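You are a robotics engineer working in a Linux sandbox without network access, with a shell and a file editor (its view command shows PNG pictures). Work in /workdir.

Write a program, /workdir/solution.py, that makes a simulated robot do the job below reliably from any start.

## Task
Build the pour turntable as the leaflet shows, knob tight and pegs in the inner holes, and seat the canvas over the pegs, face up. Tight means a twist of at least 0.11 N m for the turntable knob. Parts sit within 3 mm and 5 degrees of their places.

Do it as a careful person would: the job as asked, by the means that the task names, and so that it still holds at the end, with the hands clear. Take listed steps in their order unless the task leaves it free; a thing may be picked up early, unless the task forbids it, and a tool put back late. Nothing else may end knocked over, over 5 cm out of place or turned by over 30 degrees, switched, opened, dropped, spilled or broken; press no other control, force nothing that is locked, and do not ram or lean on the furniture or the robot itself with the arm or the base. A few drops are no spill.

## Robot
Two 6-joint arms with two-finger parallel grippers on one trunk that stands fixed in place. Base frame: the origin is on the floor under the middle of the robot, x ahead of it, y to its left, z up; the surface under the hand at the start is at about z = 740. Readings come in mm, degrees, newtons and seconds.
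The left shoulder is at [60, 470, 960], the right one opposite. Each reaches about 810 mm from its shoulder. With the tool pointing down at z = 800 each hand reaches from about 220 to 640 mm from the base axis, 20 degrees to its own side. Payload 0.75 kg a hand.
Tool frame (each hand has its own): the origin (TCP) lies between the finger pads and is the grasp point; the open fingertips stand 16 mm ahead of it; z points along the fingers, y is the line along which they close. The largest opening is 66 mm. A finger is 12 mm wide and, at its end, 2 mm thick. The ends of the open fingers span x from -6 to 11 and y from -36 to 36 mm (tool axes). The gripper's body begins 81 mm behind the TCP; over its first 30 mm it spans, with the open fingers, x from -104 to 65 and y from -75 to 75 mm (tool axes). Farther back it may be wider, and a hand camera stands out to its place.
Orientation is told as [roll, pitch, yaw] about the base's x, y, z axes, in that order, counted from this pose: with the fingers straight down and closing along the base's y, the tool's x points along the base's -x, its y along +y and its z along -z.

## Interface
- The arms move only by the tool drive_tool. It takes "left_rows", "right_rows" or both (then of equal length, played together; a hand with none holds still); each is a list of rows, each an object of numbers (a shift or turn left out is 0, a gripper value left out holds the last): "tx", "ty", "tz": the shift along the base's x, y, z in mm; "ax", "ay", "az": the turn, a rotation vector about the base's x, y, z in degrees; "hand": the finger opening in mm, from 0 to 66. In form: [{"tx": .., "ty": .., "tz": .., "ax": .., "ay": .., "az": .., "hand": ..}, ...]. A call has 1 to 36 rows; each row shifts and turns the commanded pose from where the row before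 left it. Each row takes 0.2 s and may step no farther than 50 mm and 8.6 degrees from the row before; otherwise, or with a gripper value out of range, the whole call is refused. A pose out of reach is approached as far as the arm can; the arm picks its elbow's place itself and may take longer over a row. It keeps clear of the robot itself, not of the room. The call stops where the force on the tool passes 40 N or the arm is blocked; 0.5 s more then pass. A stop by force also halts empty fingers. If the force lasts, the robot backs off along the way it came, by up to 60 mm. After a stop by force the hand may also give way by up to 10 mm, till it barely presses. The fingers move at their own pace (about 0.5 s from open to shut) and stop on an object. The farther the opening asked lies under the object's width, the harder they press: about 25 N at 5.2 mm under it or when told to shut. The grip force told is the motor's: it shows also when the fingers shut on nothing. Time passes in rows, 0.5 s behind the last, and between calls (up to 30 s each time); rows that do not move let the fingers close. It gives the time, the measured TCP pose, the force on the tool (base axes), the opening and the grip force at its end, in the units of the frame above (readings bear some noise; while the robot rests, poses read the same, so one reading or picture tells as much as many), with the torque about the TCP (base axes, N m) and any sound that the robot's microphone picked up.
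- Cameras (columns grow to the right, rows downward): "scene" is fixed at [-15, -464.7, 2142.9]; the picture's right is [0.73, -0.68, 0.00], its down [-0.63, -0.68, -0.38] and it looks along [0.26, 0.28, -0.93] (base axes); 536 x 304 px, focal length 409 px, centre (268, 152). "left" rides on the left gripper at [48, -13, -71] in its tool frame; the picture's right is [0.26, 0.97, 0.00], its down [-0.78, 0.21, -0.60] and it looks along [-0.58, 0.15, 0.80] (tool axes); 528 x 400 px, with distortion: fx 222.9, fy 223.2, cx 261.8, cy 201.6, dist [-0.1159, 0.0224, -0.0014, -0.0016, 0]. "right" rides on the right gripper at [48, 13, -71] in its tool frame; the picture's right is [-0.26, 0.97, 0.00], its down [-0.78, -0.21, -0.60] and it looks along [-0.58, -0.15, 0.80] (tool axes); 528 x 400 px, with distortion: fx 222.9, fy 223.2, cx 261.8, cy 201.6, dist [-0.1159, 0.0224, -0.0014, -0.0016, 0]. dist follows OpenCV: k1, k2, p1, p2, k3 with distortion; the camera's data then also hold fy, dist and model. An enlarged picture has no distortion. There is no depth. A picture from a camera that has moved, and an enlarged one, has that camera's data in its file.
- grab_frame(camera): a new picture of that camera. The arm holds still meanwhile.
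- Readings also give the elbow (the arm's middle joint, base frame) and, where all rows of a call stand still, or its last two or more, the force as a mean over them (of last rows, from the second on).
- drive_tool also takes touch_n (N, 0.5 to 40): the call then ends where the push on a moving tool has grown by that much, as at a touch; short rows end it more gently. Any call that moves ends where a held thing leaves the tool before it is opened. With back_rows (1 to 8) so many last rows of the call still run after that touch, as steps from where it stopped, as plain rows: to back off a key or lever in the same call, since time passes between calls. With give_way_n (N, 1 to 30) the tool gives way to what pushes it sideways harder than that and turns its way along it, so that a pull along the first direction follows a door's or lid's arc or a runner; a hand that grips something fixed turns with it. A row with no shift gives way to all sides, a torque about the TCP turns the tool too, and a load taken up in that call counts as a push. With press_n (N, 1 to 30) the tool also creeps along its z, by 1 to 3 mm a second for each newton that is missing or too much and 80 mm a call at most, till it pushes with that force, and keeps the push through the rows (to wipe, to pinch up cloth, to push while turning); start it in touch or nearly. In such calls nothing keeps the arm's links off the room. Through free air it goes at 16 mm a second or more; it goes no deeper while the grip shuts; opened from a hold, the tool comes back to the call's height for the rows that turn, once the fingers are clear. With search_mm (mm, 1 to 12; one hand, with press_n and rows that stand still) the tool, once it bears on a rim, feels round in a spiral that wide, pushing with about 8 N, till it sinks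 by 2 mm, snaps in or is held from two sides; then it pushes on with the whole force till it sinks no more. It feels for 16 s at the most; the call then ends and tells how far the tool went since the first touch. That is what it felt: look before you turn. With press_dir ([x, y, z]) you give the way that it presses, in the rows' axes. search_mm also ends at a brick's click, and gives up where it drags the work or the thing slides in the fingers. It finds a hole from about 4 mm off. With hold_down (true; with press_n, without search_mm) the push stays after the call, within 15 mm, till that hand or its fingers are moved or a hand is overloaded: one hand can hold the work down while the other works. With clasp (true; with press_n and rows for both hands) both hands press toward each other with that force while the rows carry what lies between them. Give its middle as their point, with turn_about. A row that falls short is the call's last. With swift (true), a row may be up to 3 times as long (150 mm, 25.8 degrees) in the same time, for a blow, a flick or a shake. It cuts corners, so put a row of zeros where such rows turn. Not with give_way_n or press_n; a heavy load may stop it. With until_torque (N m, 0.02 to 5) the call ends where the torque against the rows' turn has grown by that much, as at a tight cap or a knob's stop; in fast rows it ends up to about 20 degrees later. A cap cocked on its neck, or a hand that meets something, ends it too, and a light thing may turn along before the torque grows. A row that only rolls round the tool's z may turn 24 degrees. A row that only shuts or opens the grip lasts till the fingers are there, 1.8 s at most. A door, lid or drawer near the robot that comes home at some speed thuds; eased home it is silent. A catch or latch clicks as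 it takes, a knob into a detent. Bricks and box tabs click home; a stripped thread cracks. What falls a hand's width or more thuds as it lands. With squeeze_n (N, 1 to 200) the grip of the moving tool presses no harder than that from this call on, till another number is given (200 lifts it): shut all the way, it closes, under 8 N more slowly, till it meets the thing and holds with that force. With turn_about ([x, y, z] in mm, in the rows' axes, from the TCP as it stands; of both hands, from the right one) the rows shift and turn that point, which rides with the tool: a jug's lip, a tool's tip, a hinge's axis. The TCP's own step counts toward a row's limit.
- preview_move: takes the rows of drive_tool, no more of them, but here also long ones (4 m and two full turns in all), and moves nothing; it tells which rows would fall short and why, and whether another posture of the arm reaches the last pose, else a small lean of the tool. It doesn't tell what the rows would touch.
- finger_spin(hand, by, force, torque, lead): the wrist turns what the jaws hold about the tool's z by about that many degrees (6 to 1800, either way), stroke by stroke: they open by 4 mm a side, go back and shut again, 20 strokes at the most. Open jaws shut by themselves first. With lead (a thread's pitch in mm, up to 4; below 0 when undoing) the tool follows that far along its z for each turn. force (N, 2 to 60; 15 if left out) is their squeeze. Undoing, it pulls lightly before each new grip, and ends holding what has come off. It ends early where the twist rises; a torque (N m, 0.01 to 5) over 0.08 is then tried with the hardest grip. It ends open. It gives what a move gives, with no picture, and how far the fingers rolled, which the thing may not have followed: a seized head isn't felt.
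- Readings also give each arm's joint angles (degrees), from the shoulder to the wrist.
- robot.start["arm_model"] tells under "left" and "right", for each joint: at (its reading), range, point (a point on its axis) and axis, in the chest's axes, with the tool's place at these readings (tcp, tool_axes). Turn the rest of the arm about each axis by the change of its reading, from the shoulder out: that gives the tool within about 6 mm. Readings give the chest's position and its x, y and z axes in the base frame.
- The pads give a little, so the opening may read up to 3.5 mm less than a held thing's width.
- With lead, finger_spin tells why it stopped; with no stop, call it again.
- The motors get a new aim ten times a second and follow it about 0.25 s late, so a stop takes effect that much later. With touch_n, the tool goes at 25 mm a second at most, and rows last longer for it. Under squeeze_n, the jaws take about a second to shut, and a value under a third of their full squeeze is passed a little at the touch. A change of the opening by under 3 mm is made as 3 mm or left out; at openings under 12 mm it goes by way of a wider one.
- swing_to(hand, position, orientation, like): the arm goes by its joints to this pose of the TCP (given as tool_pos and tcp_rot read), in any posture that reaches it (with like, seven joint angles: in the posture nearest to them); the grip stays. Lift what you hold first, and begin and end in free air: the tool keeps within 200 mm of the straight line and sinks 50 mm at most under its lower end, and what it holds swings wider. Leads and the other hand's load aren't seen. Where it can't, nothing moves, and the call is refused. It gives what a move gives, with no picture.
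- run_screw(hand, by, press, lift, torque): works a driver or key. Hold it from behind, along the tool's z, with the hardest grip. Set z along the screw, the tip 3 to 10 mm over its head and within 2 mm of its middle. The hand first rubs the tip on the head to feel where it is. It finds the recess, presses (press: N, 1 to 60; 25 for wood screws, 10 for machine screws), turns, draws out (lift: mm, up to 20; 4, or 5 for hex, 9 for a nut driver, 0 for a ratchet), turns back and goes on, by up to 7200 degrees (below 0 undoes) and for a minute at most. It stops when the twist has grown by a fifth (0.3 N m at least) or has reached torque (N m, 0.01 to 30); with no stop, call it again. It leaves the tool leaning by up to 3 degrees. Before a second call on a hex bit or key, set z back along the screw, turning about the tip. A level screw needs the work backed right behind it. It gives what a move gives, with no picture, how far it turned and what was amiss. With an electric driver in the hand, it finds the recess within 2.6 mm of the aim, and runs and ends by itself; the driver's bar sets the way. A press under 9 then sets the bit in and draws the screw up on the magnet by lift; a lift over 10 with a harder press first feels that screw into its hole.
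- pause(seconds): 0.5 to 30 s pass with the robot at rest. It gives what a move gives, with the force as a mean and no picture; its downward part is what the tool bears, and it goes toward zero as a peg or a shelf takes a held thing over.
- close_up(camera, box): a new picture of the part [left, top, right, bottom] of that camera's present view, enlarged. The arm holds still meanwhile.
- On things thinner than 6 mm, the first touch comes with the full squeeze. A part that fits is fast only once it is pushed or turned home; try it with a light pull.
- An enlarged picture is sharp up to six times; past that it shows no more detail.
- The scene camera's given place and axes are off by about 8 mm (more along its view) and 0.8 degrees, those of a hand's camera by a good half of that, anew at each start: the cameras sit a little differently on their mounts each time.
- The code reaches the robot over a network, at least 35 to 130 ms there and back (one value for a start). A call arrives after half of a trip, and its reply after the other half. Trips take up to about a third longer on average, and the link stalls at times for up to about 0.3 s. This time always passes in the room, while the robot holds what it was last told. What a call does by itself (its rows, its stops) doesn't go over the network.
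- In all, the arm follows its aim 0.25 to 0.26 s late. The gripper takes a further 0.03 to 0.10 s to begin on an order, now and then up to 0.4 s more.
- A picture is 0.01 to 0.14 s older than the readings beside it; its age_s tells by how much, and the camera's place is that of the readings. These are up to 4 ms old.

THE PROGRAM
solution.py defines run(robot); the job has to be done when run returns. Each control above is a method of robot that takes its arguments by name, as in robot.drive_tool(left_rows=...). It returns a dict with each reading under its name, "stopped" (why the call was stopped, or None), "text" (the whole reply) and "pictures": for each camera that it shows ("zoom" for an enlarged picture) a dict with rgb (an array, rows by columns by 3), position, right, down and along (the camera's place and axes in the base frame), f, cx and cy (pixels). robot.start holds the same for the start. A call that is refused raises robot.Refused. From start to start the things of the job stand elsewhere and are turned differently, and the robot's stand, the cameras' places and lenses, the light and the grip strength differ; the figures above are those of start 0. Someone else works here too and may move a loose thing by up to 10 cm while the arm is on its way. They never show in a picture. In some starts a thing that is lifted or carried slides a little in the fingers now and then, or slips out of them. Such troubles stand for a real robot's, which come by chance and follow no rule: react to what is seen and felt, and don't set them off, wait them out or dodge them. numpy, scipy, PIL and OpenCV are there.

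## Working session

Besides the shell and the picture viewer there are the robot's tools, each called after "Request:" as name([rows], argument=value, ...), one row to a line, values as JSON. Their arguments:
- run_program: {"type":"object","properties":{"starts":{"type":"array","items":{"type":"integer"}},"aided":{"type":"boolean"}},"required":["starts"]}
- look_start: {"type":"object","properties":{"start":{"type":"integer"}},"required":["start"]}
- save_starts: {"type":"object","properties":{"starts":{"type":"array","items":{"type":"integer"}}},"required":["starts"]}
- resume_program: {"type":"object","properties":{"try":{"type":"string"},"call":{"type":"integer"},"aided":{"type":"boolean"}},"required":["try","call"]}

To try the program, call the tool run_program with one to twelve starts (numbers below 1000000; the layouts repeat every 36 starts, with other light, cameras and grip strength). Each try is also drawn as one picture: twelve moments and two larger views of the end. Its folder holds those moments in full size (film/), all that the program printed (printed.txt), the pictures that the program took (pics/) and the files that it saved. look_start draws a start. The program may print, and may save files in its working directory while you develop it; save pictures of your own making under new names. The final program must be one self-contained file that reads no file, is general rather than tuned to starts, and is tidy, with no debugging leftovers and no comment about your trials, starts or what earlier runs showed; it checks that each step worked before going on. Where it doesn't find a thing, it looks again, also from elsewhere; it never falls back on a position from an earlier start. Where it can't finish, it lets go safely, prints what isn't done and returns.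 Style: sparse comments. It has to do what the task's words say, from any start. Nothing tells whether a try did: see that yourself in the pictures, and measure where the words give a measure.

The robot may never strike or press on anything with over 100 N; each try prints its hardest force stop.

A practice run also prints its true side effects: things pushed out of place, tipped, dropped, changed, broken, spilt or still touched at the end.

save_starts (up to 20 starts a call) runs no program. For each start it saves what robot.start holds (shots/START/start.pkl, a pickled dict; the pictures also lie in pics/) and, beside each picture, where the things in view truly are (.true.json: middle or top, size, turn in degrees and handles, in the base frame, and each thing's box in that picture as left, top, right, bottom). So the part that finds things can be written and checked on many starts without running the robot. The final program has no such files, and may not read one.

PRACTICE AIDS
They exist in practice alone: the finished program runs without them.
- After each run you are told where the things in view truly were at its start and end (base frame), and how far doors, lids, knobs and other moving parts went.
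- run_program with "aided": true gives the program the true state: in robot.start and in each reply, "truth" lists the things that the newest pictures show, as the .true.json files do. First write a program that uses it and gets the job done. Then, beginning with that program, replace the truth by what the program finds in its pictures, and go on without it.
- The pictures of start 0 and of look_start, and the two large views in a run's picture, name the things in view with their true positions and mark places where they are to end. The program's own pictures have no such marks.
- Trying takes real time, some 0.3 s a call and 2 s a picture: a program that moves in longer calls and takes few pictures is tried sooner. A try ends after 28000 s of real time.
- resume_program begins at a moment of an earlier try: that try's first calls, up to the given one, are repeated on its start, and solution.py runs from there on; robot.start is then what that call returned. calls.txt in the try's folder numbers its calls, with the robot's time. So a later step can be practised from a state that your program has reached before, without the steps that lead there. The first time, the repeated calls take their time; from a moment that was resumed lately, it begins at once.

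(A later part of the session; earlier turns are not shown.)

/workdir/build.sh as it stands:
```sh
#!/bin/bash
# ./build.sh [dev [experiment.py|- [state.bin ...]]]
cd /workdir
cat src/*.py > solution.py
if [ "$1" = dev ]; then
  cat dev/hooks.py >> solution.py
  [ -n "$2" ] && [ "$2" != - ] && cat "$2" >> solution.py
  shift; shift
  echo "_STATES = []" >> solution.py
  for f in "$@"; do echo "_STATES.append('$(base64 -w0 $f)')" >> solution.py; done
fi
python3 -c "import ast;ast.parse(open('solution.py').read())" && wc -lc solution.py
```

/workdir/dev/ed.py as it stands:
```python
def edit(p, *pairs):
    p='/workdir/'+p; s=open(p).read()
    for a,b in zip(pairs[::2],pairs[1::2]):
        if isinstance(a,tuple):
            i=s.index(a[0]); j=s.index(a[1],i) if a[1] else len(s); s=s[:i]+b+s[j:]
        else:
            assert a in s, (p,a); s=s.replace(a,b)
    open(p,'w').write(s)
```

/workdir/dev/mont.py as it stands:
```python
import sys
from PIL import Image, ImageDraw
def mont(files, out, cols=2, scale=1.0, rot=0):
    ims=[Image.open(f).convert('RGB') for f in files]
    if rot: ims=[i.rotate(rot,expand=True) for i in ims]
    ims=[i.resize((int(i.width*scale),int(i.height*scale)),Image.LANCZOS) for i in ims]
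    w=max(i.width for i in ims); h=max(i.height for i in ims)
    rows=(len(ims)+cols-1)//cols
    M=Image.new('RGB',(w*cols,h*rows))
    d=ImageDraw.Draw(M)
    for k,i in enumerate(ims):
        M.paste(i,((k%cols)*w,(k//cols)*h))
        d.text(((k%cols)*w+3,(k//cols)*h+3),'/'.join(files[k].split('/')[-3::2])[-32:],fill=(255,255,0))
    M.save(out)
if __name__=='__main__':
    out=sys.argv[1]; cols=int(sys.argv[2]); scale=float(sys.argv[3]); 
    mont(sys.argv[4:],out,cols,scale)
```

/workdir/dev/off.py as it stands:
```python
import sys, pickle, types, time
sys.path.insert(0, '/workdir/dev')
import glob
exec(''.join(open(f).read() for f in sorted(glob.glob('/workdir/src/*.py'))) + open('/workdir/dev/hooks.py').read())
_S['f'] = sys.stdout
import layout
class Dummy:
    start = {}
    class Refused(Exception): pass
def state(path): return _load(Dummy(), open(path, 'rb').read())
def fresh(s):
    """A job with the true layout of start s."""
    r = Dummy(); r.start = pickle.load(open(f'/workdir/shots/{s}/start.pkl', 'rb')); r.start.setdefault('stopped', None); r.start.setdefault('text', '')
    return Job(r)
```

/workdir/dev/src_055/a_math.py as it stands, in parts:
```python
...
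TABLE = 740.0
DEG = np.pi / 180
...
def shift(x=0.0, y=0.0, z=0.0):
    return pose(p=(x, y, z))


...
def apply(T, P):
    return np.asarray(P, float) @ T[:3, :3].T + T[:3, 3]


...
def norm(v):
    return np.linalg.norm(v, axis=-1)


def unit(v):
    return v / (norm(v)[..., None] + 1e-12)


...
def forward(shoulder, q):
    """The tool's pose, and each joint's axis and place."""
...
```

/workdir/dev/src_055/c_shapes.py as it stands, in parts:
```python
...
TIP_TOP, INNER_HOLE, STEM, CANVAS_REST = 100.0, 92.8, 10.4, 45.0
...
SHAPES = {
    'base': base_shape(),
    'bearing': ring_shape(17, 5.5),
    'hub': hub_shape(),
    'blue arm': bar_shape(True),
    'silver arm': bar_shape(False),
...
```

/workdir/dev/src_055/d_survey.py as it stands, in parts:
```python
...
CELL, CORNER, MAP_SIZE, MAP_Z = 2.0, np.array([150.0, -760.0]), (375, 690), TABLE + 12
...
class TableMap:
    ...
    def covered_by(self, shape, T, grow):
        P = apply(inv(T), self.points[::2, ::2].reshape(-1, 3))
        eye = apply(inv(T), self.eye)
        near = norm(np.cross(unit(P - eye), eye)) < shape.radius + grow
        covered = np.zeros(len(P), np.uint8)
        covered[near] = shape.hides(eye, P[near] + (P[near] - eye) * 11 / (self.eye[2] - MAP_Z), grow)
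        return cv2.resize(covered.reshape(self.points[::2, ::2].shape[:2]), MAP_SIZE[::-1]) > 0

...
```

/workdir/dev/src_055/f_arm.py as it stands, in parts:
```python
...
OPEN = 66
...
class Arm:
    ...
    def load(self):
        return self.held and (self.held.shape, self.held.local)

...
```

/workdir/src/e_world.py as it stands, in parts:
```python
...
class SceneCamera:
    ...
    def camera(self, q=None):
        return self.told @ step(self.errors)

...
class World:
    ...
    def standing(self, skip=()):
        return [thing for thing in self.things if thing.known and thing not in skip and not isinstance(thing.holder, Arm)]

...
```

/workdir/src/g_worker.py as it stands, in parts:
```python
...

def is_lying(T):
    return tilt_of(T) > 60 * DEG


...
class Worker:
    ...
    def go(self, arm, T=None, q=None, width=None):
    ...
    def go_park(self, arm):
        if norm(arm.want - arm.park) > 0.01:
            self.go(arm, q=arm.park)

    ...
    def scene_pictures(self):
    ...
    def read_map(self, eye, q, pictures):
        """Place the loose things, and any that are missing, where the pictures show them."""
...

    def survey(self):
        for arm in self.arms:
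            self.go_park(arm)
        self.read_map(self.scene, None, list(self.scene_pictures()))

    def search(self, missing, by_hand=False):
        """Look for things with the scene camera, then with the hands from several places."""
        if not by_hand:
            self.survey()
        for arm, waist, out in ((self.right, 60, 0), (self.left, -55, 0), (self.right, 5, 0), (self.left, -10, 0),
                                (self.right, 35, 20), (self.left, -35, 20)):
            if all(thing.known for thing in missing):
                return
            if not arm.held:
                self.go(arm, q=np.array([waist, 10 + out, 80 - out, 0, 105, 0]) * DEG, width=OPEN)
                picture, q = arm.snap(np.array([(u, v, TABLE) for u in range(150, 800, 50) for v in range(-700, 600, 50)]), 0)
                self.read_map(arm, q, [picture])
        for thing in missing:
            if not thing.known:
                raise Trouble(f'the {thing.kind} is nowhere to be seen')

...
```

```bash
cd /workdir && cat src/d_survey.py && python3 dev/mont.py /tmp/m.png 2 1 runs/061_start174/pics/00[789]_zoom.png runs/061_start174/pics/010_zoom.png
```

```text
# ---------------------------------------------------------------- finding things on the table

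CELL, CORNER, MAP_SIZE, MAP_Z = 2.0, np.array([150.0, -760.0]), (375, 690), TABLE + 12
# Log red and log blue over green, counted from the table's colour.
COLOURS = {'table': (0, 0), 'blue': (-0.27, 0.19), 'orange': (0.85, -0.5), 'brass': (0.3, -0.7),
           'gleam': (0.06, -0.25), 'wood': (0.39, -0.24), 'grey': (0.09, 0.13)}
# Colour, length, width (none if round) and height of what shows from above.
LOOKS = {'canvas': ('white', 203, 203, 60), 'base': ('blue', 160, 0, 15), 'hub': ('orange', 110, 0, 8),
         'blue arm': ('blue', 260, 21, 9), 'silver arm': ('white', 260, 21, 10), 'rack': ('wood', 200, 32, 12),
         'collar': ('brass', 26, 0, 9), 'knob': ('dark', 35, 0, 9), 'bearing': ('white', 34, 0, 11),
         'peg': ('white', 24, 0, 24)}


def tones(rgb):
    """Colour and brightness against the table's, or None where no table shows."""
    log = np.log(cv2.GaussianBlur(rgb.astype(np.float32), (0, 0), 0.8) + 3)
    red, blue, light = log[..., 0] - log[..., 1], log[..., 2] - log[..., 1], log.max(2)
    table = (np.abs(red + blue + 0.26) < 0.14) & (np.abs(red + 0.03) < 0.2) & (light > 4)
    if table.mean() < 0.05:
        return None
    out = np.dstack([red, blue, light])
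    return out - np.median(out[table], axis=0)


def patch(length, width, yaw, reach, x=0.0):
    u, v = np.mgrid[-reach:reach + 1, -reach:reach + 1] * CELL
    u, v = u * np.cos(yaw) + v * np.sin(yaw) - x, v * np.cos(yaw) - u * np.sin(yaw)
    inside = np.minimum(length / 2 - np.abs(u), width / 2 - np.abs(v)) if width else length / 2 - np.hypot(u, v)
    return np.clip(inside / CELL + 0.5, 0, 1).astype(np.float32)


def mean_over(image, area):
    return cv2.filter2D(image, -1, area / area.sum(), borderType=cv2.BORDER_CONSTANT)


class TableMap:
    """The table from above, sorted by colour, made of pictures that were taken from one place."""

    def __init__(self, pictures, camera):
        self.eye = camera[:3, 3]
        xy = np.moveaxis(np.indices(MAP_SIZE), 0, -1) * CELL + CORNER
        self.points = np.dstack([xy, np.full(MAP_SIZE, MAP_Z)])
        tone, self.seen = np.zeros(MAP_SIZE + (3,), np.float32), np.zeros(MAP_SIZE, bool)
        C = apply(inv(camera), self.points)
        for picture in pictures:
            uv, toned = picture.project(C), tones(picture.rgb)
            if toned is not None:
                inside = picture.holds(uv, 1) & (C[..., 2] > 1)
                tone[inside] = cv2.remap(toned, uv.astype(np.float32), None, cv2.INTER_LINEAR)[inside]
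                self.seen |= inside
        nearest = np.argmin([norm(tone[..., :2] - colour) for colour in COLOURS.values()], axis=0)
        self.light = np.ascontiguousarray(tone[..., 2])
        masks = {name: nearest == k for k, name in enumerate(COLOURS)}
        masks['dark'] = (masks['grey'] | masks['table']) & (self.light < -0.42)
        masks['white'] = masks['grey'] & (self.light > -0.3)
        masks['table'] &= ~masks['dark'] & self.seen
        masks['orange'] |= masks['wood']
        masks['brass'] |= masks['gleam'] & (self.light > -0.1)
        top = cv2.findNonZero(cv2.morphologyEx(masks['table'].astype(np.uint8), cv2.MORPH_OPEN, np.ones((15, 15))))
        if top is not None:
            self.seen &= cv2.fillConvexPoly(np.zeros(MAP_SIZE, np.uint8), cv2.convexHull(top), 1) > 0
        self.masks = {name: (mask & self.seen).astype(np.float32) for name, mask in masks.items()}

    def covered_by(self, shape, T, grow):
        P = apply(inv(T), self.points[::2, ::2].reshape(-1, 3))
        eye = apply(inv(T), self.eye)
        near = norm(np.cross(unit(P - eye), eye)) < shape.radius + grow
        covered = np.zeros(len(P), np.uint8)
        covered[near] = shape.hides(eye, P[near] + (P[near] - eye) * 11 / (self.eye[2] - MAP_Z), grow)
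        return cv2.resize(covered.reshape(self.points[::2, ::2].shape[:2]), MAP_SIZE[::-1]) > 0

    def blank(self, shape, T, grow=4.0, ground=True):
        """Leave out what a known thing covers."""
        self.wipe(self.covered_by(shape, T, grow), ground)

    def blank_clutter(self):
        """Leave out everything big that is still there."""
        other = (self.seen & (self.masks['table'] == 0) & (self.masks['wood'] == 0)).astype(np.uint8)
        big = cv2.morphologyEx(other, cv2.MORPH_OPEN, cv2.getStructuringElement(cv2.MORPH_ELLIPSE, (37, 37)))
        self.wipe(cv2.dilate(big, np.ones((21, 21))) > 0, False)

    def wipe(self, covered, ground):
        for name, mask in self.masks.items():
            mask[covered] = ground and name == 'table'
        self.seen[covered] &= ground

    def pose_at(self, score, yaw, height):
        i, j = np.unravel_index(score.argmax(), score.shape)
        p = self.eye + (self.points[i, j] - self.eye) * (self.eye[2] - TABLE - height) / (self.eye[2] - MAP_Z)
        return shift(p[0], p[1], TABLE) @ spin(z=yaw)

    def leaflet(self):
        """The pose of the middle of the leaflet's front edge."""
        other = (self.seen & (self.masks['table'] == 0)).astype(np.float32)
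        best = (0.6, None)
        for yaw in np.arange(-24, 25, 3) * DEG:
            inside = patch(40, 420, yaw, 125, 20)
            score = (mean_over(other, inside) - 0.5 * mean_over(other, patch(16, 420, yaw, 125, -8))
                     - 0.5 * mean_over(other, patch(40, 470, yaw, 125, 20) - inside)) * (self.points[..., 0] > 450)
            if score.max() > best[0]:
                best = (score.max(), self.pose_at(score, yaw, 3))
        return best[1]

    def find(self, kind, stretch=1.0):
        """Score and pose of the best match for that kind of thing."""
        colour, length, width, height = LOOKS[kind]
        scale = (self.eye[2] - MAP_Z) / (self.eye[2] - TABLE - height)
        length, width, mask = length * scale * stretch, width * scale, self.masks[colour]
        reach, rim = int(np.hypot(length, width) / 2 / CELL) + 9, 44 if kind == 'canvas' else 20
        yaws = [0] if not width else np.arange(-45, 45, 3) if width == length else np.arange(-90, 90, 3)
        best = (0, None)
        for yaw in np.array(yaws) * DEG:
            inside = patch(length, width, yaw, reach)
            around = patch(length + rim, width and width + rim, yaw, reach) - inside
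            score = mean_over(mask, inside) + mean_over(self.seen - mask, around) - 1
            if 'arm' in kind:  # a part of it that does not show lies under something else
                score -= mean_over(self.masks['table'], patch(length - 8, width - 8, yaw, reach))
            if kind == 'bearing':
                bore = patch(8, 0, 0, reach)
                depth = mean_over(self.light, inside - patch(14, 0, 0, reach)) - mean_over(self.light, bore)
                score = (score + 0.1) * np.clip(depth / 0.35, 0, 1)
            if length < 50:
                ground = self.masks['table'] + self.masks['wood']
                score *= np.clip(mean_over(ground, patch(length + 40, 0, 0, reach + 5) - np.pad(inside, 5)) / 0.55, 0, 1)
            if score.max() > best[0]:
                best = (score.max(), self.pose_at(score, yaw, height))
        return best

    def find_on_top(self, kind, others, centre):
        """Find a thing that may lie on others, which are given by colour, shape and pose, around a centre."""
        colour, length = LOOKS[kind][:2]
        mask = self.masks[colour] * (norm(self.points[..., :2] - centre[:2]) < 110 + length)
        for look, shape, T in others:
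            if look == colour:
                mask[self.covered_by(shape, T, 2.0)] = 0.4 * ('arm' in kind)
        self.masks[colour], self.masks['table'] = mask, np.float32(mask == 0)
        stretches = (0.65, 0.8, 1, 1.15) if 'arm' in kind else (1, 1.2)
        score, T = max((self.find(kind, stretch) for stretch in stretches), key=lambda match: match[0])
        return T if score > 0.25 else None

    def take(self, kind):
        """Find a thing and leave it out from then on."""
        score, T = self.find(kind)
        if score < (0.27 if kind in ('peg', 'collar') else 0.45):
            return None
        if kind == 'canvas':
            T = T @ shift(z=CANVAS_REST)
        if kind != 'rack':
            self.blank(SHAPES[kind], T, 5.0 if kind in ('peg', 'canvas') else 3.0)
        return T
```

View /tmp/m.png

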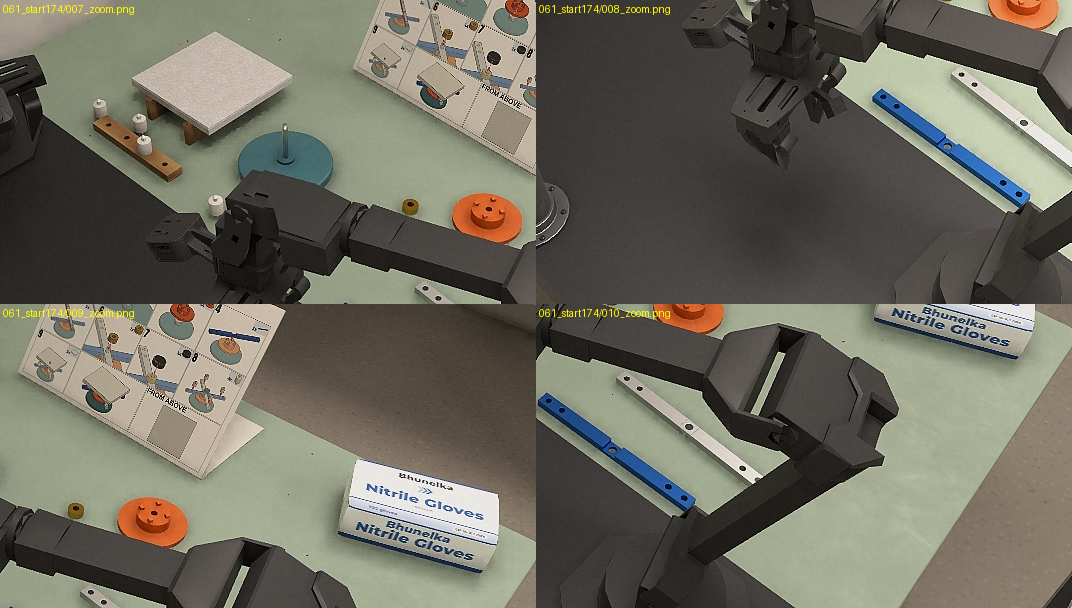

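```bash
cd /workdir && cat src/f_arm.py | sed -n 1,110p; python3 - <<'EOF'
import json,glob,re,numpy as np
d={}
for f in glob.glob('runs/*/pics/000_scene.json')+glob.glob('shots/*/pics/*scene.json'):
    s=int(re.search(r'(?:start|shots/)(\d+)',f).group(1)); j=json.load(open(f))
    if 'position' in j: d[s]=(j['position'],j['f'])
P=np.array([v[0] for v in d.values()]); print(len(d)); print(P.min(0),P.max(0),P.mean(0),P.std(0))
print(d[174], d[30], d.get(66))
for s in sorted(d,key=lambda s:d[s][0][1])[:14]: print(s,np.round(d[s][0]),round(d[s][1]), end=' | ')
EOF
```

```text
# ---------------------------------------------------------------- an arm

DOWN = np.diag([-1.0, 1.0, -1.0])
OPEN = 66
# How far the shoulder's command has to lead, per N m, when it sinks and when it rises.
LAG = (-0.05 * DEG, -0.33 * DEG)


class Arm:
    """Poses given to and told by an arm are true ones; q are its joint angles as they read."""

    # Joint offsets, sag per N m, and the camera's turn and shift on its mount.
    sigma = np.r_[np.full(6, 1.5 * DEG), np.array([0.001, 0.12, 0.4, 0.7, 0.7, 0.3]) * DEG, [0.5 * DEG] * 3, 4, 4, 7]

    def __init__(self, robot, name):
        self.robot, self.name, self.side = robot, name, 1 if name == 'left' else -1
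        s = self.side
        self.shoulder = np.array([60.0, 470 * s, 960])
        self.mount = axes_pose((0.256 * s, 0.967, 0), (-0.776, 0.2055 * s, -0.597), (-0.5765, 0.1528 * s, 0.8028),
                               (48, -12.7 * s, -70.8))
        self.lens = robot.start['pictures'][name]
        self.errors, self.drag = np.zeros(18), 2.0
        self.held, self.grip, self.opening, self.source = None, 0.0, OPEN, None
        self.rising = self.stays = self.adrift = False
        self.note(robot.start)
        self.restart(self.q)
        told = axes_pose(*(self.lens[key] for key in ('right', 'down', 'along', 'position')))
        off = gap(self.mount, inv(self.aim) @ told)
        self.mount = self.mount @ step(off * (np.abs(off) > spread(0.4, 0.4, 1.3, 1.3)))  # less is the readings' noise
        self.park = inverse(self.shoulder, pose(turn((0, 0, -s * 106 * DEG)) @ DOWN, (-6, s * 239, 1020)))

    def note(self, reply):
        get = lambda key: reply[f'{self.name}_{key}']
        told = pose(Rotation.from_euler('xyz', get('tcp_rot'), degrees=True).as_matrix() @ DOWN, get('tool_pos'))
        self.q = inverse(self.shoulder, told)
        self.width, self.stopped = get('width'), reply['stopped']
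        self.force, self.torque = np.array(get('ft_force')), np.array(get('ft_torque'))
        if 'commanded pose is now the measured' in reply['text'] or f'{self.name} hand out of reach' in reply['text']:
            self.restart(self.q)
            self.adrift = True  # only a swing tells the commanded pose exactly again
        return reply

    def restart(self, q):
        """Take q as the commanded posture."""
        self.aim, self.want, self.bias, self.farthest = forward(self.shoulder, q)[0], q, np.zeros(6), q[1]

    def error_at(self, q):
        return self.errors[:6] + self.errors[6:12] * weight_torques(*forward(self.shoulder, q))

    def tool(self, q):
        return forward(self.shoulder, q + self.error_at(q))[0]

    @property
    def pose(self):
        return self.tool(self.q)

    def camera(self, q=None):
        return self.tool(self.q if q is None else q) @ self.mount @ step(self.errors[12:])

    def twists(self, q):
        T, axes, places = forward(self.shoulder, q + self.error_at(q))
        joints = np.c_[axes, np.cross(places, axes)]
        return np.vstack([joints, joints * weight_torques(T, axes, places)[:, None], frame_twists(self.camera(q))])

    def joints(self, T):
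        q = inverse(self.shoulder, T)
        return q - self.error_at(q)

    @staticmethod
    def can_take(q):
        return (q > LOW - SPARE).all() and (q < HIGH + 4 * DEG).all()

    def strain(self, q):
        """How awkward a posture is; infinite if the arm cannot take it."""
        if (q < LOW).any() or (q > HIGH).any() or abs(q[4]) < 12 * DEG:
            return np.inf
        a = q / DEG
        near_ends = np.maximum([(a[1] - 63) / 1.5, (52 - a[2]) / 14, (abs(a[3]) - 152) / 7, (30 - abs(a[4])) / 12], 0)
        return near_ends @ near_ends + (a[3] / 130) ** 2 + (a[5] / 170) ** 4

    def within_reach(self, T):
        """The pose, drawn toward the shoulder if the elbow would be too straight."""
        w = T[:3, 3] - HAND * T[:3, 2] - self.shoulder
        reach = np.sqrt(max(586.0 ** 2 - w[2] ** 2, 1))
        return shift(*(-unit(w[:2]) * max(norm(w[:2]) - reach, 0))) @ T

    def cloud(self, width=None, held=None):
        """Points of the hand and of what it holds (a shape and its pose in the hand), and the room they need."""
        points, room = hand_points(self.side, round(self.width if width is None else width))
        if held is None:
            return points, room
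        extra = apply(held[1], held[0].cloud)
        return np.vstack([points, extra]), np.r_[room, np.zeros(len(extra))]

    @property
    def load(self):
        return self.held and (self.held.shape, self.held.local)

    def play(self, path, hand=None, level=False, **options):
        """Run through joint angles, one set a row; the shoulder's command leads by its friction. False if stopped."""
        if not self.can_take(path[-1]):
            raise Trouble(f'the {self.name} hand cannot reach that far')
        rows, aim = [], self.aim
        for q in path:
            if not level and (q[1] - self.farthest) * (1 if self.rising else -1) > 0.15 * DEG:
                self.rising = not self.rising
            self.farthest = q[1] if level else (min if self.rising else max)(self.farthest, q[1])
            command = q + self.bias
114
[-399.6 -834.8 1509.2] [ 331.7  468.6 2293.7] [  87.72807018  -96.40526316 1979.68333333] [142.38014135 210.36634705 169.85690516]
([-399.6, -680.1, 1794.4], 417.6) ([111.3, 3.7, 1895.1], 324.8) ([189.2, -83.1, 1906.3], 287.0)
176 [ 269. -835. 1633.] 293 | 37 [ 260. -794. 1509.] 288 | 43 [ 332. -734. 1532.] 320 | 174 [-400. -680. 1794.] 418 | 144 [ -11. -487. 2134.] 402 | 0 [ -15. -465. 2143.] 409 | 169 [ 229. -440. 1812.] 272 | 18 [ 273. -433. 1901.] 326 | 3 [  45. -430. 2180.] 414 | 175 [ 228. -404. 1907.] 358 | 42 [  98. -393. 1888.] 396 | 120 [ 314. -391. 1917.] 272 | 158 [ -53. -367. 2186.] 405 | 16 [ 221. -349. 1876.] 339 | 
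```

```bash
cd /workdir && sed -n '/^def forward/,/^def inverse/p' src/a_math.py; grep -n -E "^(LOW|HIGH|HAND|UPPER|FORE|SPARE)" src/a_math.py; sed -n '/^class Picture/,/^def /p' src/b_vision.py | head -50; sed -n '/def glide/,/def straight/p' src/f_arm.py
```

```text
def forward(shoulder, q):
    """The tool's pose, and each joint's axis and place."""
    R1 = turn((0, 0, q[0]))
    R2 = R1 @ turn((0, q[1], 0))
    R3 = R2 @ turn((0, q[2] - np.pi / 2, 0))
    R4 = R3 @ turn((q[3], 0, 0))
    R5 = R4 @ turn((0, q[4], 0))
    elbow = shoulder + R2 @ (60, 0, 300)
    wrist = elbow + FORE * R3[:, 0]
    axes = np.array([UP, R1[:, 1], R1[:, 1], R3[:, 0], R4[:, 1], R5[:, 0]])
    places = np.array([shoulder, shoulder, elbow, wrist, wrist, wrist])
    return pose(R5 @ turn((q[5], 0, 0)) @ FLANGE, wrist + HAND * R5[:, 0]), axes, places


def inverse(shoulder, T):
97:UPPER, FORE, HAND, CRANK = np.hypot(60, 300), 300.0, 200.0, np.arctan2(60, 300)
99:LOW = np.array([-120, -60, 34, -165, -98, -166]) * DEG
100:HIGH = np.array([120, 67, 160, 165, 120, 166]) * DEG
101:SPARE = np.array([4, 4, 14, 4, 4, 4]) * DEG
class Picture:
    """An enlarged, undistorted picture."""

    def __init__(self, data):
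        self.rgb = np.asarray(data['rgb'])
        self.size = np.array(self.rgb.shape[1::-1])
        self.f = np.array([data['f'], data.get('fy', data['f'])])
        self.centre = np.array([data['cx'], data['cy']]) - 0.5
        self.told = axes_pose(data['right'], data['down'], data['along'], data['position'])
        self.soften()

    def soften(self, passes=0):
        """Make the picture ready for finding edges; each pass wipes out more of any fine texture."""
        rgb = self.rgb
        for _ in range(passes):
            rgb = cv2.bilateralFilter(rgb, 11, 40, 5)
        self.smooth = cv2.GaussianBlur(np.sqrt(rgb.astype(np.float32) + 4), (0, 0), 0.9)
        self.edge_maps = {}

    def project(self, P):
        return P[..., :2] / np.maximum(P[..., 2:], 1.0) * self.f + self.centre

    def holds(self, uv, margin=4):
        return ((uv > margin) & (uv < self.size - 1 - margin)).all(-1)

    def outline(self, T, P, D):
        """Pixels and normals of edge points P that run along D."""
        C = apply(T, P)
        uv = self.project(C)
        return uv, unit(self.project(C + 0.05 * D @ T[:3, :3].T) - uv)[:, ::-1] * (1, -1)

    def edges(self, uv, normal, reach):
        """Offset along each normal, and strength, of the likeliest edge."""
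        t = np.arange(-reach - 2, reach + 2.01, 0.5)
        lines = uv[:, None] + t[:, None] * normal[:, None]
        along = normal[:, None, ::-1] * (1, -1)
        profile = np.mean([cv2.remap(self.smooth, (lines + k * along).astype(np.float32), None, cv2.INTER_CUBIC,
                                     borderMode=cv2.BORDER_REPLICATE) for k in (-2, 0, 2)], 0)
        g = norm(profile[:, 2:] - profile[:, :-2])
        peak = (g[:, 1:-1] >= g[:, :-2]) & (g[:, 1:-1] > g[:, 2:])
        score = peak * np.sqrt(g[:, 1:-1]) * np.exp(-0.5 * (t[2:-2] / (0.8 * reach)) ** 2)
        i, k = score.argmax(1) + 1, np.arange(len(uv))
        a, b, c = g[k, i - 1], g[k, i], g[k, i + 1]
        found = score.max(1) > 0
        return found * (t[i + 1] + 0.25 * (a - c) / np.minimum(a - 2 * b + c, -1e-6)), found * b

    def edge_map(self, cell):
        """Edge strength in twelve directions on a grid of that many pixels."""
        if cell not in self.edge_maps:
            w, h = self.size // cell
    def glide(self, stops, speed=36.0, **options):
        """Move through postures on straight lines in joint space."""
        path, q = [], self.want
        for goal in stops:
            poses = [forward(self.shoulder, q + (goal - q) * t)[0] for t in (0, 0.5, 1)]
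            length = sum(max(norm(g[3:]) / speed, norm(g[:3]) / (speed * 0.22 * DEG)) for g in map(gap, poses, poses[1:]))
            t = np.linspace(0, 1, int(1.4 * length) + 3)[1:]
            path += [q + (goal - q) * s for s in t * t * (3 - 2 * t)]
            q = goal
        self.bias = np.zeros(6)
        return self.play(path + path[-1:], **options)

    def straight(self, T, pace=8.0, **options):
```

```bash
cd /workdir && cat > dev/t64.py <<'EOF'
exec(open('/workdir/dev/off.py').read())
import json,re
d={}
for f in glob.glob('runs/*/pics/000_scene.json')+glob.glob('shots/*/pics/*scene.json'):
    s=int(re.search(r'(?:start|shots/)(\d+)',f).group(1)); j=json.load(open(f))
    if 'position' in j: d[s]=np.array(j['position'])
job=fresh(0)
pts=np.array([(x,y,TABLE) for x in range(220,721,10) for y in range(-600,521,10)],float)
def leeway(arm,q,eye,P):
    T,_,places=forward(arm.shoulder,q)
    J=[places[0],places[2],places[3],T[:3,3]]
    S=np.vstack([np.linspace(a,b,9) for a,b in zip(J,J[1:])])-eye
    return norm(np.cross(unit(P-eye)[:,None],S)).min(1)
out=[]
for s,eye in d.items():
    out.append((s,eye.round().tolist(),[round(float((leeway(a,a.park,eye,pts)<55).mean()),3) for a in job.arms]))
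for o in sorted(out,key=lambda o:-max(o[2]))[:12]: print(o)
print(job.right.park/DEG)
for q in ((5,10,80,0,105,0),(-20,10,80,0,105,0),(-10,30,60,0,100,0),(-30,30,60,0,100,0)):
    q=np.array(q)*DEG; r=[]
    for eye in (d[174],np.array([-400,-450,1800.]),np.array([-300,-835,1600.]),np.array([-400,-100,1800.]),np.array([-400,-835,1500.])):
        a=leeway(job.right,job.right.park,eye,pts); b=leeway(job.right,q,eye,pts)
        r.append((round(float((a<55).mean()),3),round(float((np.maximum(a,b)<55).mean()),3)))
    print(q/DEG, forward(job.right.shoulder,q)[0][:3,3], r)
EOF
python3 dev/t64.py
```

```text
(174, [-400.0, -680.0, 1794.0], [0.0, 0.419])
(20, [-161.0, -146.0, 2129.0], [0.0, 0.006])
(173, [-208.0, -27.0, 2231.0], [0.0, 0.005])
(145, [-155.0, -88.0, 2147.0], [0.0, 0.003])
(76, [-195.0, 48.0, 2144.0], [0.002, 0.003])
(29, [-90.0, -306.0, 2258.0], [0.0, 0.002])
(56, [-89.0, -60.0, 1788.0], [0.0, 0.001])
(10, [-152.0, -64.0, 2196.0], [0.0, 0.001])
(40, [-147.0, -10.0, 2161.0], [0.0, 0.001])
(158, [-53.0, -367.0, 2186.0], [0.0, 0.001])
(160, [-117.0, -164.0, 2184.0], [0.0, 0.001])
(47, [-147.0, -51.0, 2194.0], [0.0, 0.001])
[105.9 -22.  119.8   0.   82.2  -0.1]
[  5.  10.  80.   0. 105.   0.] [ 418.1 -438.7 1051.8] [(0.419, 0.139), (0.346, 0.12), (0.629, 0.21), (0.152, 0.023), (0.473, 0.195)]
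[-20.  10.  80.   0. 105.   0.] [ 397.7 -592.9 1051.8] [(0.419, 0.144), (0.346, 0.122), (0.629, 0.177), (0.152, 0.014), (0.473, 0.179)]
[-10.  30.  60.   0. 100.   0.] [ 520.1 -551.1  992.8] [(0.419, 0.13), (0.346, 0.119), (0.629, 0.118), (0.152, 0.022), (0.473, 0.143)]
[-30.  30.  60.   0. 100.   0.] [ 464.6 -703.6  992.8] [(0.419, 0.09), (0.346, 0.095), (0.629, 0.071), (0.152, 0.013), (0.473, 0.115)]
```

```bash
cd /workdir && cat > /tmp/e2.py <<'EOF'
exec(open('/workdir/dev/ed.py').read())
edit('src/g_worker.py',
"""    def survey(self):
        for arm in self.arms:
            self.go_park(arm)
        self.read_map(self.scene, None, list(self.scene_pictures()))
""",
"""    def survey(self):
        \"\"\"Map the table with the scene camera. An arm that is in its view even when parked is moved for a second look.\"\"\"
        for arm in self.arms:
            self.go_park(arm)
        pictures, eye = list(self.scene_pictures()), self.scene.camera()[:3, 3]
        for arm in self.arms:
            ray = forward(arm.shoulder, arm.park)[2][2] - eye
            if eye[0] + ray[0] * (TABLE - eye[2]) / ray[2] > 260:
                self.go(arm, q=lookout(0))
                for old, new in zip(pictures, self.scene_pictures()):  # the arm is darker than what it hides
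                    old.rgb = np.where((new.rgb.max(2) - 12.0 > old.rgb.max(2))[..., None], new.rgb, old.rgb)
        self.read_map(self.scene, None, pictures)
""",
"""                self.go(arm, q=np.array([waist, 10 + out, 80 - out, 0, 105, 0]) * DEG, width=OPEN)
""",
"""                self.go(arm, q=lookout(waist, out), width=OPEN)
""",
"""def is_lying(T):
""",
"""def lookout(waist, out=0):
    \"\"\"A posture with the hand high over the table.\"\"\"
    return np.array([waist, 10 + out, 80 - out, 0, 105, 0]) * DEG


def is_lying(T):
""")
edit('src/d_survey.py',
"""        if kind == 'canvas':
            T = T @ shift(z=CANVAS_REST)
""",
"""        if kind == 'canvas':
            self.masks['dark'][self.covered_by(SHAPES[kind], T, 12.0)] = 0  # its shadow
            T = T @ shift(z=CANVAS_REST)
""")
EOF
python3 /tmp/e2.py && ./build.sh dev - && awk 'length>130' src/*.py; ls dev/*.py | tr '\n' ' '; grep -l "read_map" dev/t*.py
```

```text
  2665 138236 solution.py
dev/c1.py dev/cr.py dev/depth.py dev/dry.py dev/e1.py dev/e2.py dev/e3.py dev/e4.py dev/e5.py dev/e6.py dev/e7.py dev/ed.py dev/elib.py dev/f1.py dev/fitlib.py dev/hooks.py dev/j1.py dev/j2.py dev/j3.py dev/k1.py dev/k2.py dev/k3.py dev/k4.py dev/k5.py dev/kin.py dev/knob.py dev/layout.py dev/mont.py dev/off.py dev/p1.py dev/p2.py dev/rect.py dev/s1.py dev/s2.py dev/s3.py dev/s4.py dev/solution_055.py dev/stat.py dev/surv.py dev/surv2.py dev/t1.py dev/t60.py dev/t61.py dev/t62.py dev/t63.py dev/t64.py dev/v1.py dev/v2.py dev/v3.py dev/v4.py dev/v5.py dev/v6.py dev/vis.py dev/x1.py dev/x10.py dev/x11.py dev/x12.py dev/x13.py dev/x14.py dev/x15.py dev/x2.py dev/x3.py dev/x4.py dev/x5.py dev/x6.py dev/x7.py dev/x8.py dev/x9.py 
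```

Request:
run_program(starts=[174], aided=true)

```text
start 174: the program ran to its end; ended at 1354 s after 953 calls; force stops 0; side effects: none; picture: runs/062_start174/film.png
truly, at the start (base frame, mm): turntable base middle [426.0, 141.0, 790.0], turned 94.0 degrees; thrust bearing middle [523.0, -308.0, 746.0], turned 177.0 degrees; turntable hub middle [558.0, -176.0, 756.0], turned 62.0 degrees; blue turntable arm middle [262.0, -258.0, 746.0], turned -90.0 degrees; silver turntable arm middle [361.0, -314.0, 746.0], turned 85.0 degrees; brass collar middle [494.0, -72.0, 746.0], turned 100.0 degrees; canvas peg middle [298.0, 474.0, 762.0], turned 152.0 degrees; canvas peg middle [320.0, 391.0, 762.0], turned 65.0 degrees; canvas peg middle [285.0, 335.0, 767.0], turned -90.0 degrees; canvas peg middle [272.0, 145.0, 762.0], turned 4.0 degrees; class canvas middle [465.0, 360.0, 793.0], turned -90.0 degrees; turntable knob middle [396.0, -37.0, 747.0], turned 43.0 degrees
truly, at the end (base frame, mm): turntable base middle [360.0, -16.0, 790.0], turned 65.0 degrees; turntable hub middle [360.0, -17.0, 797.0], turned 98.0 degrees; blue turntable arm middle [360.0, -16.0, 813.0], turned 100.0 degrees; silver turntable arm middle [360.0, -16.0, 813.0], turned 8.0 degrees; canvas peg middle [344.0, 74.0, 831.0], turned 12.0 degrees; canvas peg middle [269.0, -29.0, 830.0], turned 51.0 degrees; canvas peg middle [452.0, -3.0, 830.0], turned -161.0 degrees; canvas peg middle [375.0, -107.0, 830.0], turned 21.0 degrees; class canvas middle [360.0, -17.0, 852.0], turned -126.0 degrees
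Trying again: the bearing slipped out of the fingers.
The turntable is built and the canvas is seated.
```

```bash
cd /workdir && grep -E "read_map|base_spot|look_over|slide_base|move_aside|TROUBLE" runs/062_start174/log.txt | cut -c1-230 | uniq | head -20; cat > dev/t65.py <<'EOF'
exec(open('/workdir/dev/off.py').read())
job=state(sys.argv[1])
top=job.table_top.astype(np.uint8)*120
im=np.dstack([top]*3)
cells=lambda P: np.round((np.asarray(P)[..., :2] - CORNER) / CELL).astype(np.int32)[..., ::-1]
for t in job.world.standing():
    for s in t.shape.solids: cv2.polylines(im,[cv2.convexHull(cells(apply(t.pose,s.corners)))],True,(0,255,0))
cv2.imwrite('/tmp/top.png',im[::-1,::-1])
EOF
python3 dev/t65.py $(ls runs/062_start174/state_00[4-9]*.bin | head -1)
```

```text
  19  read_map base[450, 148] bear? hub[572, -180] blue[272, -259] silv[375, -313] coll[511, -72] knob[416, -32] canv[491, 366] rack[304, 358] leaf[728, 34] peg[298, 158] peg[331, 498] peg[351, 411] peg[320, 360]
  64  read_map base[414, 261] bear? hub[552, -122] blue[250, -213] silv[353, -265] coll[487, -18] knob[390, 18] canv[460, 412] rack[274, 412] leaf[699, 93] peg[272, 212] peg[300, 560] peg[324, 473] peg[290, 419]
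  66  read_map base[414, 261] bear[525, -322] hub[552, -122] blue[250, -213] silv[353, -265] coll[487, -18] knob[390, 18] canv[460, 412] rack[274, 412] leaf[699, 93] peg[272, 212] peg[300, 560] peg[324, 473] peg[290, 419]
  66  look_over False [1.85, 0.34]
  82  read_map base[452, 215] bear? hub[578, -176] blue[272, -259] silv[375, -313] coll[511, -72] knob[414, -34] canv[493, 373] rack[306, 378] leaf[728, 34] peg[298, 158] peg[353, 413] peg[331, 498] peg[320, 360]
 129  read_map base[425, 208] bear? hub[550, -180] blue[252, -261] silv[355, -315] coll[489, -74] knob[386, -42] canv[467, 359] rack[280, 350] leaf[698, 30] peg[276, 152] peg[326, 401] peg[306, 486] peg[294, 350]
 131  read_map base[425, 208] bear[523, -314] hub[550, -180] blue[252, -261] silv[355, -315] coll[489, -74] knob[386, -42] canv[467, 359] rack[280, 350] leaf[698, 30] peg[276, 152] peg[326, 401] peg[306, 486] peg[294, 350]
 131  look_over True [0.14, 0.07]
 131  base_spot [424.8 207.6] -> [352. -26.] ['knob']
 131  move_aside knob
 164  base_spot [425.9 209. ] -> [360. -26.] []
 164  slide_base [ -65.9 -235. ]
 188  base_spot [358.7 -17.6] -> [358.7 -17.6] []ls: cannot access 'runs/062_start174/state_00[4-9]*.bin': No such file or directory
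Traceback (most recent call last):
  File "/workdir/dev/t65.py", line 2, in <module>
    job=state(sys.argv[1])
              ~~~~~~~~^^^
IndexError: list index out of range
```

View /tmp/top.png

```text
The path /tmp/top.png does not exist. Please provide a valid path.
```

```bash
cd /workdir && python3 dev/t65.py runs/062_start174/state_0131.bin
```

```text
(no output)
```

View /tmp/top.png

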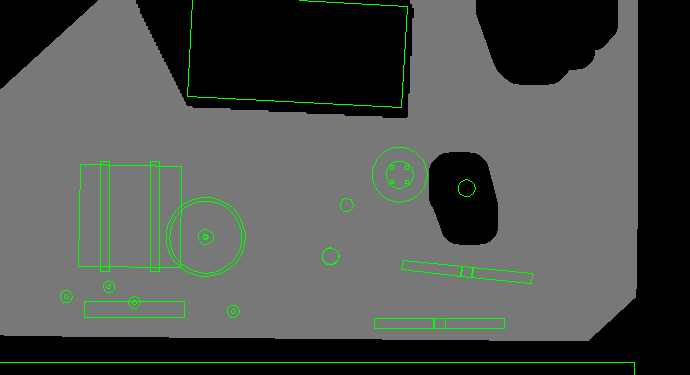

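Request:
save_starts(starts=[1000,1001,1002,1003,1004,1005,1006,1007,1008,1009,1010,1011,1012,1013,1014,1015,1016,1017,1018,1019])

```text
shots/1000: start.pkl, pics/000_scene.true.json, pics/000_right.true.json, pics/000_left.true.json
shots/1001: start.pkl, pics/000_scene.true.json, pics/000_right.true.json, pics/000_left.true.json
shots/1002: start.pkl, pics/000_scene.true.json, pics/000_right.true.json, pics/000_left.true.json
shots/1003: start.pkl, pics/000_scene.true.json, pics/000_right.true.json, pics/000_left.true.json
shots/1004: start.pkl, pics/000_scene.true.json, pics/000_right.true.json, pics/000_left.true.json
shots/1005: start.pkl, pics/000_scene.true.json, pics/000_right.true.json, pics/000_left.true.json
shots/1006: start.pkl, pics/000_scene.true.json, pics/000_right.true.json, pics/000_left.true.json
shots/1007: start.pkl, pics/000_scene.true.json, pics/000_right.true.json, pics/000_left.true.json
shots/1008: start.pkl, pics/000_scene.true.json, pics/000_right.true.json, pics/000_left.true.json
shots/1009: start.pkl, pics/000_scene.true.json, pics/000_right.true.json, pics/000_left.true.json
shots/1010: start.pkl, pics/000_scene.true.json, pics/000_right.true.json, pics/000_left.true.json
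shots/1011: start.pkl, pics/000_scene.true.json, pics/000_right.true.json, pics/000_left.true.json
shots/1012: start.pkl, pics/000_scene.true.json, pics/000_right.true.json, pics/000_left.true.json
shots/1013: start.pkl, pics/000_scene.true.json, pics/000_right.true.json, pics/000_left.true.json
shots/1014: start.pkl, pics/000_scene.true.json, pics/000_right.true.json, pics/000_left.true.json
shots/1015: start.pkl, pics/000_scene.true.json, pics/000_right.true.json, pics/000_left.true.json
shots/1016: start.pkl, pics/000_scene.true.json, pics/000_right.true.json, pics/000_left.true.json
shots/1017: start.pkl, pics/000_scene.true.json, pics/000_right.true.json, pics/000_left.true.json
shots/1018: start.pkl, pics/000_scene.true.json, pics/000_right.true.json, pics/000_left.true.json
shots/1019: start.pkl, pics/000_scene.true.json, pics/000_right.true.json, pics/000_left.true.json
```

Request:
save_starts(starts=[1020,1021,1022,1023,1024,1025,1026,1027,1028,1029,1030,1031,1032,1033,1034,1035,1036,1037,1038,1039])

```text
shots/1020: start.pkl, pics/000_scene.true.json, pics/000_right.true.json, pics/000_left.true.json
shots/1021: start.pkl, pics/000_scene.true.json, pics/000_right.true.json, pics/000_left.true.json
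shots/1022: start.pkl, pics/000_scene.true.json, pics/000_right.true.json, pics/000_left.true.json
shots/1023: start.pkl, pics/000_scene.true.json, pics/000_right.true.json, pics/000_left.true.json
shots/1024: start.pkl, pics/000_scene.true.json, pics/000_right.true.json, pics/000_left.true.json
shots/1025: start.pkl, pics/000_scene.true.json, pics/000_right.true.json, pics/000_left.true.json
shots/1026: start.pkl, pics/000_scene.true.json, pics/000_right.true.json, pics/000_left.true.json
shots/1027: start.pkl, pics/000_scene.true.json, pics/000_right.true.json, pics/000_left.true.json
shots/1028: start.pkl, pics/000_scene.true.json, pics/000_right.true.json, pics/000_left.true.json
shots/1029: start.pkl, pics/000_scene.true.json, pics/000_right.true.json, pics/000_left.true.json
shots/1030: start.pkl, pics/000_scene.true.json, pics/000_right.true.json, pics/000_left.true.json
shots/1031: start.pkl, pics/000_scene.true.json, pics/000_right.true.json, pics/000_left.true.json
shots/1032: start.pkl, pics/000_scene.true.json, pics/000_right.true.json, pics/000_left.true.json
shots/1033: start.pkl, pics/000_scene.true.json, pics/000_right.true.json, pics/000_left.true.json
shots/1034: start.pkl, pics/000_scene.true.json, pics/000_right.true.json, pics/000_left.true.json
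shots/1035: start.pkl, pics/000_scene.true.json, pics/000_right.true.json, pics/000_left.true.json
shots/1036: start.pkl, pics/000_scene.true.json, pics/000_right.true.json, pics/000_left.true.json
shots/1037: start.pkl, pics/000_scene.true.json, pics/000_right.true.json, pics/000_left.true.json
shots/1038: start.pkl, pics/000_scene.true.json, pics/000_right.true.json, pics/000_left.true.json
shots/1039: start.pkl, pics/000_scene.true.json, pics/000_right.true.json, pics/000_left.true.json
```

Request:
save_starts(starts=[1040,1041,1042,1043,1044,1045,1046,1047,1048,1049,1050,1051,1052,1053,1054,1055,1056,1057,1058,1059])

```text
shots/1040: start.pkl, pics/000_scene.true.json, pics/000_right.true.json, pics/000_left.true.json
shots/1041: start.pkl, pics/000_scene.true.json, pics/000_right.true.json, pics/000_left.true.json
shots/1042: start.pkl, pics/000_scene.true.json, pics/000_right.true.json, pics/000_left.true.json
shots/1043: start.pkl, pics/000_scene.true.json, pics/000_right.true.json, pics/000_left.true.json
shots/1044: start.pkl, pics/000_scene.true.json, pics/000_right.true.json, pics/000_left.true.json
shots/1045: start.pkl, pics/000_scene.true.json, pics/000_right.true.json, pics/000_left.true.json
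shots/1046: start.pkl, pics/000_scene.true.json, pics/000_right.true.json, pics/000_left.true.json
shots/1047: start.pkl, pics/000_scene.true.json, pics/000_right.true.json, pics/000_left.true.json
shots/1048: start.pkl, pics/000_scene.true.json, pics/000_right.true.json, pics/000_left.true.json
shots/1049: start.pkl, pics/000_scene.true.json, pics/000_right.true.json, pics/000_left.true.json
shots/1050: start.pkl, pics/000_scene.true.json, pics/000_right.true.json, pics/000_left.true.json
shots/1051: start.pkl, pics/000_scene.true.json, pics/000_right.true.json, pics/000_left.true.json
shots/1052: start.pkl, pics/000_scene.true.json, pics/000_right.true.json, pics/000_left.true.json
shots/1053: start.pkl, pics/000_scene.true.json, pics/000_right.true.json, pics/000_left.true.json
shots/1054: start.pkl, pics/000_scene.true.json, pics/000_right.true.json, pics/000_left.true.json
shots/1055: start.pkl, pics/000_scene.true.json, pics/000_right.true.json, pics/000_left.true.json
shots/1056: start.pkl, pics/000_scene.true.json, pics/000_right.true.json, pics/000_left.true.json
shots/1057: start.pkl, pics/000_scene.true.json, pics/000_right.true.json, pics/000_left.true.json
shots/1058: start.pkl, pics/000_scene.true.json, pics/000_right.true.json, pics/000_left.true.json
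shots/1059: start.pkl, pics/000_scene.true.json, pics/000_right.true.json, pics/000_left.true.json
```

Request:
save_starts(starts=[1060,1061,1062,1063,1064,1065,1066,1067,1068,1069,1070,1071,1072,1073,1074,1075,1076,1077,1078,1079])

```text
shots/1060: start.pkl, pics/000_scene.true.json, pics/000_right.true.json, pics/000_left.true.json
shots/1061: start.pkl, pics/000_scene.true.json, pics/000_right.true.json, pics/000_left.true.json
shots/1062: start.pkl, pics/000_scene.true.json, pics/000_right.true.json, pics/000_left.true.json
shots/1063: start.pkl, pics/000_scene.true.json, pics/000_right.true.json, pics/000_left.true.json
shots/1064: start.pkl, pics/000_scene.true.json, pics/000_right.true.json, pics/000_left.true.json
shots/1065: start.pkl, pics/000_scene.true.json, pics/000_right.true.json, pics/000_left.true.json
shots/1066: start.pkl, pics/000_scene.true.json, pics/000_right.true.json, pics/000_left.true.json
shots/1067: start.pkl, pics/000_scene.true.json, pics/000_right.true.json, pics/000_left.true.json
shots/1068: start.pkl, pics/000_scene.true.json, pics/000_right.true.json, pics/000_left.true.json
shots/1069: start.pkl, pics/000_scene.true.json, pics/000_right.true.json, pics/000_left.true.json
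shots/1070: start.pkl, pics/000_scene.true.json, pics/000_right.true.json, pics/000_left.true.json
shots/1071: start.pkl, pics/000_scene.true.json, pics/000_right.true.json, pics/000_left.true.json
shots/1072: start.pkl, pics/000_scene.true.json, pics/000_right.true.json, pics/000_left.true.json
shots/1073: start.pkl, pics/000_scene.true.json, pics/000_right.true.json, pics/000_left.true.json
shots/1074: start.pkl, pics/000_scene.true.json, pics/000_right.true.json, pics/000_left.true.json
shots/1075: start.pkl, pics/000_scene.true.json, pics/000_right.true.json, pics/000_left.true.json
shots/1076: start.pkl, pics/000_scene.true.json, pics/000_right.true.json, pics/000_left.true.json
shots/1077: start.pkl, pics/000_scene.true.json, pics/000_right.true.json, pics/000_left.true.json
shots/1078: start.pkl, pics/000_scene.true.json, pics/000_right.true.json, pics/000_left.true.json
shots/1079: start.pkl, pics/000_scene.true.json, pics/000_right.true.json, pics/000_left.true.json
```

Request:
save_starts(starts=[1080,1081,1082,1083,1084,1085,1086,1087,1088,1089,1090,1091,1092,1093,1094,1095,1096,1097,1098,1099])

```text
shots/1080: start.pkl, pics/000_scene.true.json, pics/000_right.true.json, pics/000_left.true.json
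shots/1081: start.pkl, pics/000_scene.true.json, pics/000_right.true.json, pics/000_left.true.json
shots/1082: start.pkl, pics/000_scene.true.json, pics/000_right.true.json, pics/000_left.true.json
shots/1083: start.pkl, pics/000_scene.true.json, pics/000_right.true.json, pics/000_left.true.json
shots/1084: start.pkl, pics/000_scene.true.json, pics/000_right.true.json, pics/000_left.true.json
shots/1085: start.pkl, pics/000_scene.true.json, pics/000_right.true.json, pics/000_left.true.json
shots/1086: start.pkl, pics/000_scene.true.json, pics/000_right.true.json, pics/000_left.true.json
shots/1087: start.pkl, pics/000_scene.true.json, pics/000_right.true.json, pics/000_left.true.json
shots/1088: start.pkl, pics/000_scene.true.json, pics/000_right.true.json, pics/000_left.true.json
shots/1089: start.pkl, pics/000_scene.true.json, pics/000_right.true.json, pics/000_left.true.json
shots/1090: start.pkl, pics/000_scene.true.json, pics/000_right.true.json, pics/000_left.true.json
shots/1091: start.pkl, pics/000_scene.true.json, pics/000_right.true.json, pics/000_left.true.json
shots/1092: start.pkl, pics/000_scene.true.json, pics/000_right.true.json, pics/000_left.true.json
shots/1093: start.pkl, pics/000_scene.true.json, pics/000_right.true.json, pics/000_left.true.json
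shots/1094: start.pkl, pics/000_scene.true.json, pics/000_right.true.json, pics/000_left.true.json
shots/1095: start.pkl, pics/000_scene.true.json, pics/000_right.true.json, pics/000_left.true.json
shots/1096: start.pkl, pics/000_scene.true.json, pics/000_right.true.json, pics/000_left.true.json
shots/1097: start.pkl, pics/000_scene.true.json, pics/000_right.true.json, pics/000_left.true.json
shots/1098: start.pkl, pics/000_scene.true.json, pics/000_right.true.json, pics/000_left.true.json
shots/1099: start.pkl, pics/000_scene.true.json, pics/000_right.true.json, pics/000_left.true.json
```

```bash
cd /workdir && cat > dev/t66.py <<'EOF'
exec(open('/workdir/dev/off.py').read())
import json,re
import matplotlib; matplotlib.use('Agg'); import matplotlib.pyplot as plt
d={}
for f in glob.glob('runs/*/pics/000_scene.json')+glob.glob('shots/*/pics/*scene.json'):
    s=int(re.search(r'(?:start|shots/)(\d+)',f).group(1)); j=json.load(open(f))
    if 'position' in j:
        rgb=cv2.imread(f.replace('.json','.png'))[...,::-1]
        log=np.log(cv2.GaussianBlur(rgb.astype(np.float32),(0,0),0.8)+3)
        red,blue,light=log[...,0]-log[...,1],log[...,2]-log[...,1],log.max(2)
        t=(np.abs(red+blue+0.26)<0.14)&(np.abs(red+0.03)<0.2)&(light>4)
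        d[s]=(*j['position'],j['f'],t.mean(),np.median(red[t]),np.median(blue[t]),np.exp(np.median(light[t])))
fig,ax=plt.subplots(1,3,figsize=(15,5.5))
for s,v in d.items():
    c='r' if s>=1000 else 'b'
    for a,(x,y) in zip(ax,((v[1],v[0]),(v[5],v[6]),(v[7],v[3]/(v[2]-740)))):
        a.plot(x,y,c+'.'); a.text(x,y,str(s%1000),fontsize=6,color=c)
plt.tight_layout(); plt.savefig('/tmp/cams.png',dpi=85)
EOF
python3 dev/t66.py
```

```text
Traceback (most recent call last):
  File "/workdir/dev/t66.py", line 3, in <module>
    import matplotlib; matplotlib.use('Agg'); import matplotlib.pyplot as plt
    ^^^^^^^^^^^^^^^^^
ModuleNotFoundError: No module named 'matplotlib'
```

View /tmp/cams.png

```text
The path /tmp/cams.png does not exist. Please provide a valid path.
```

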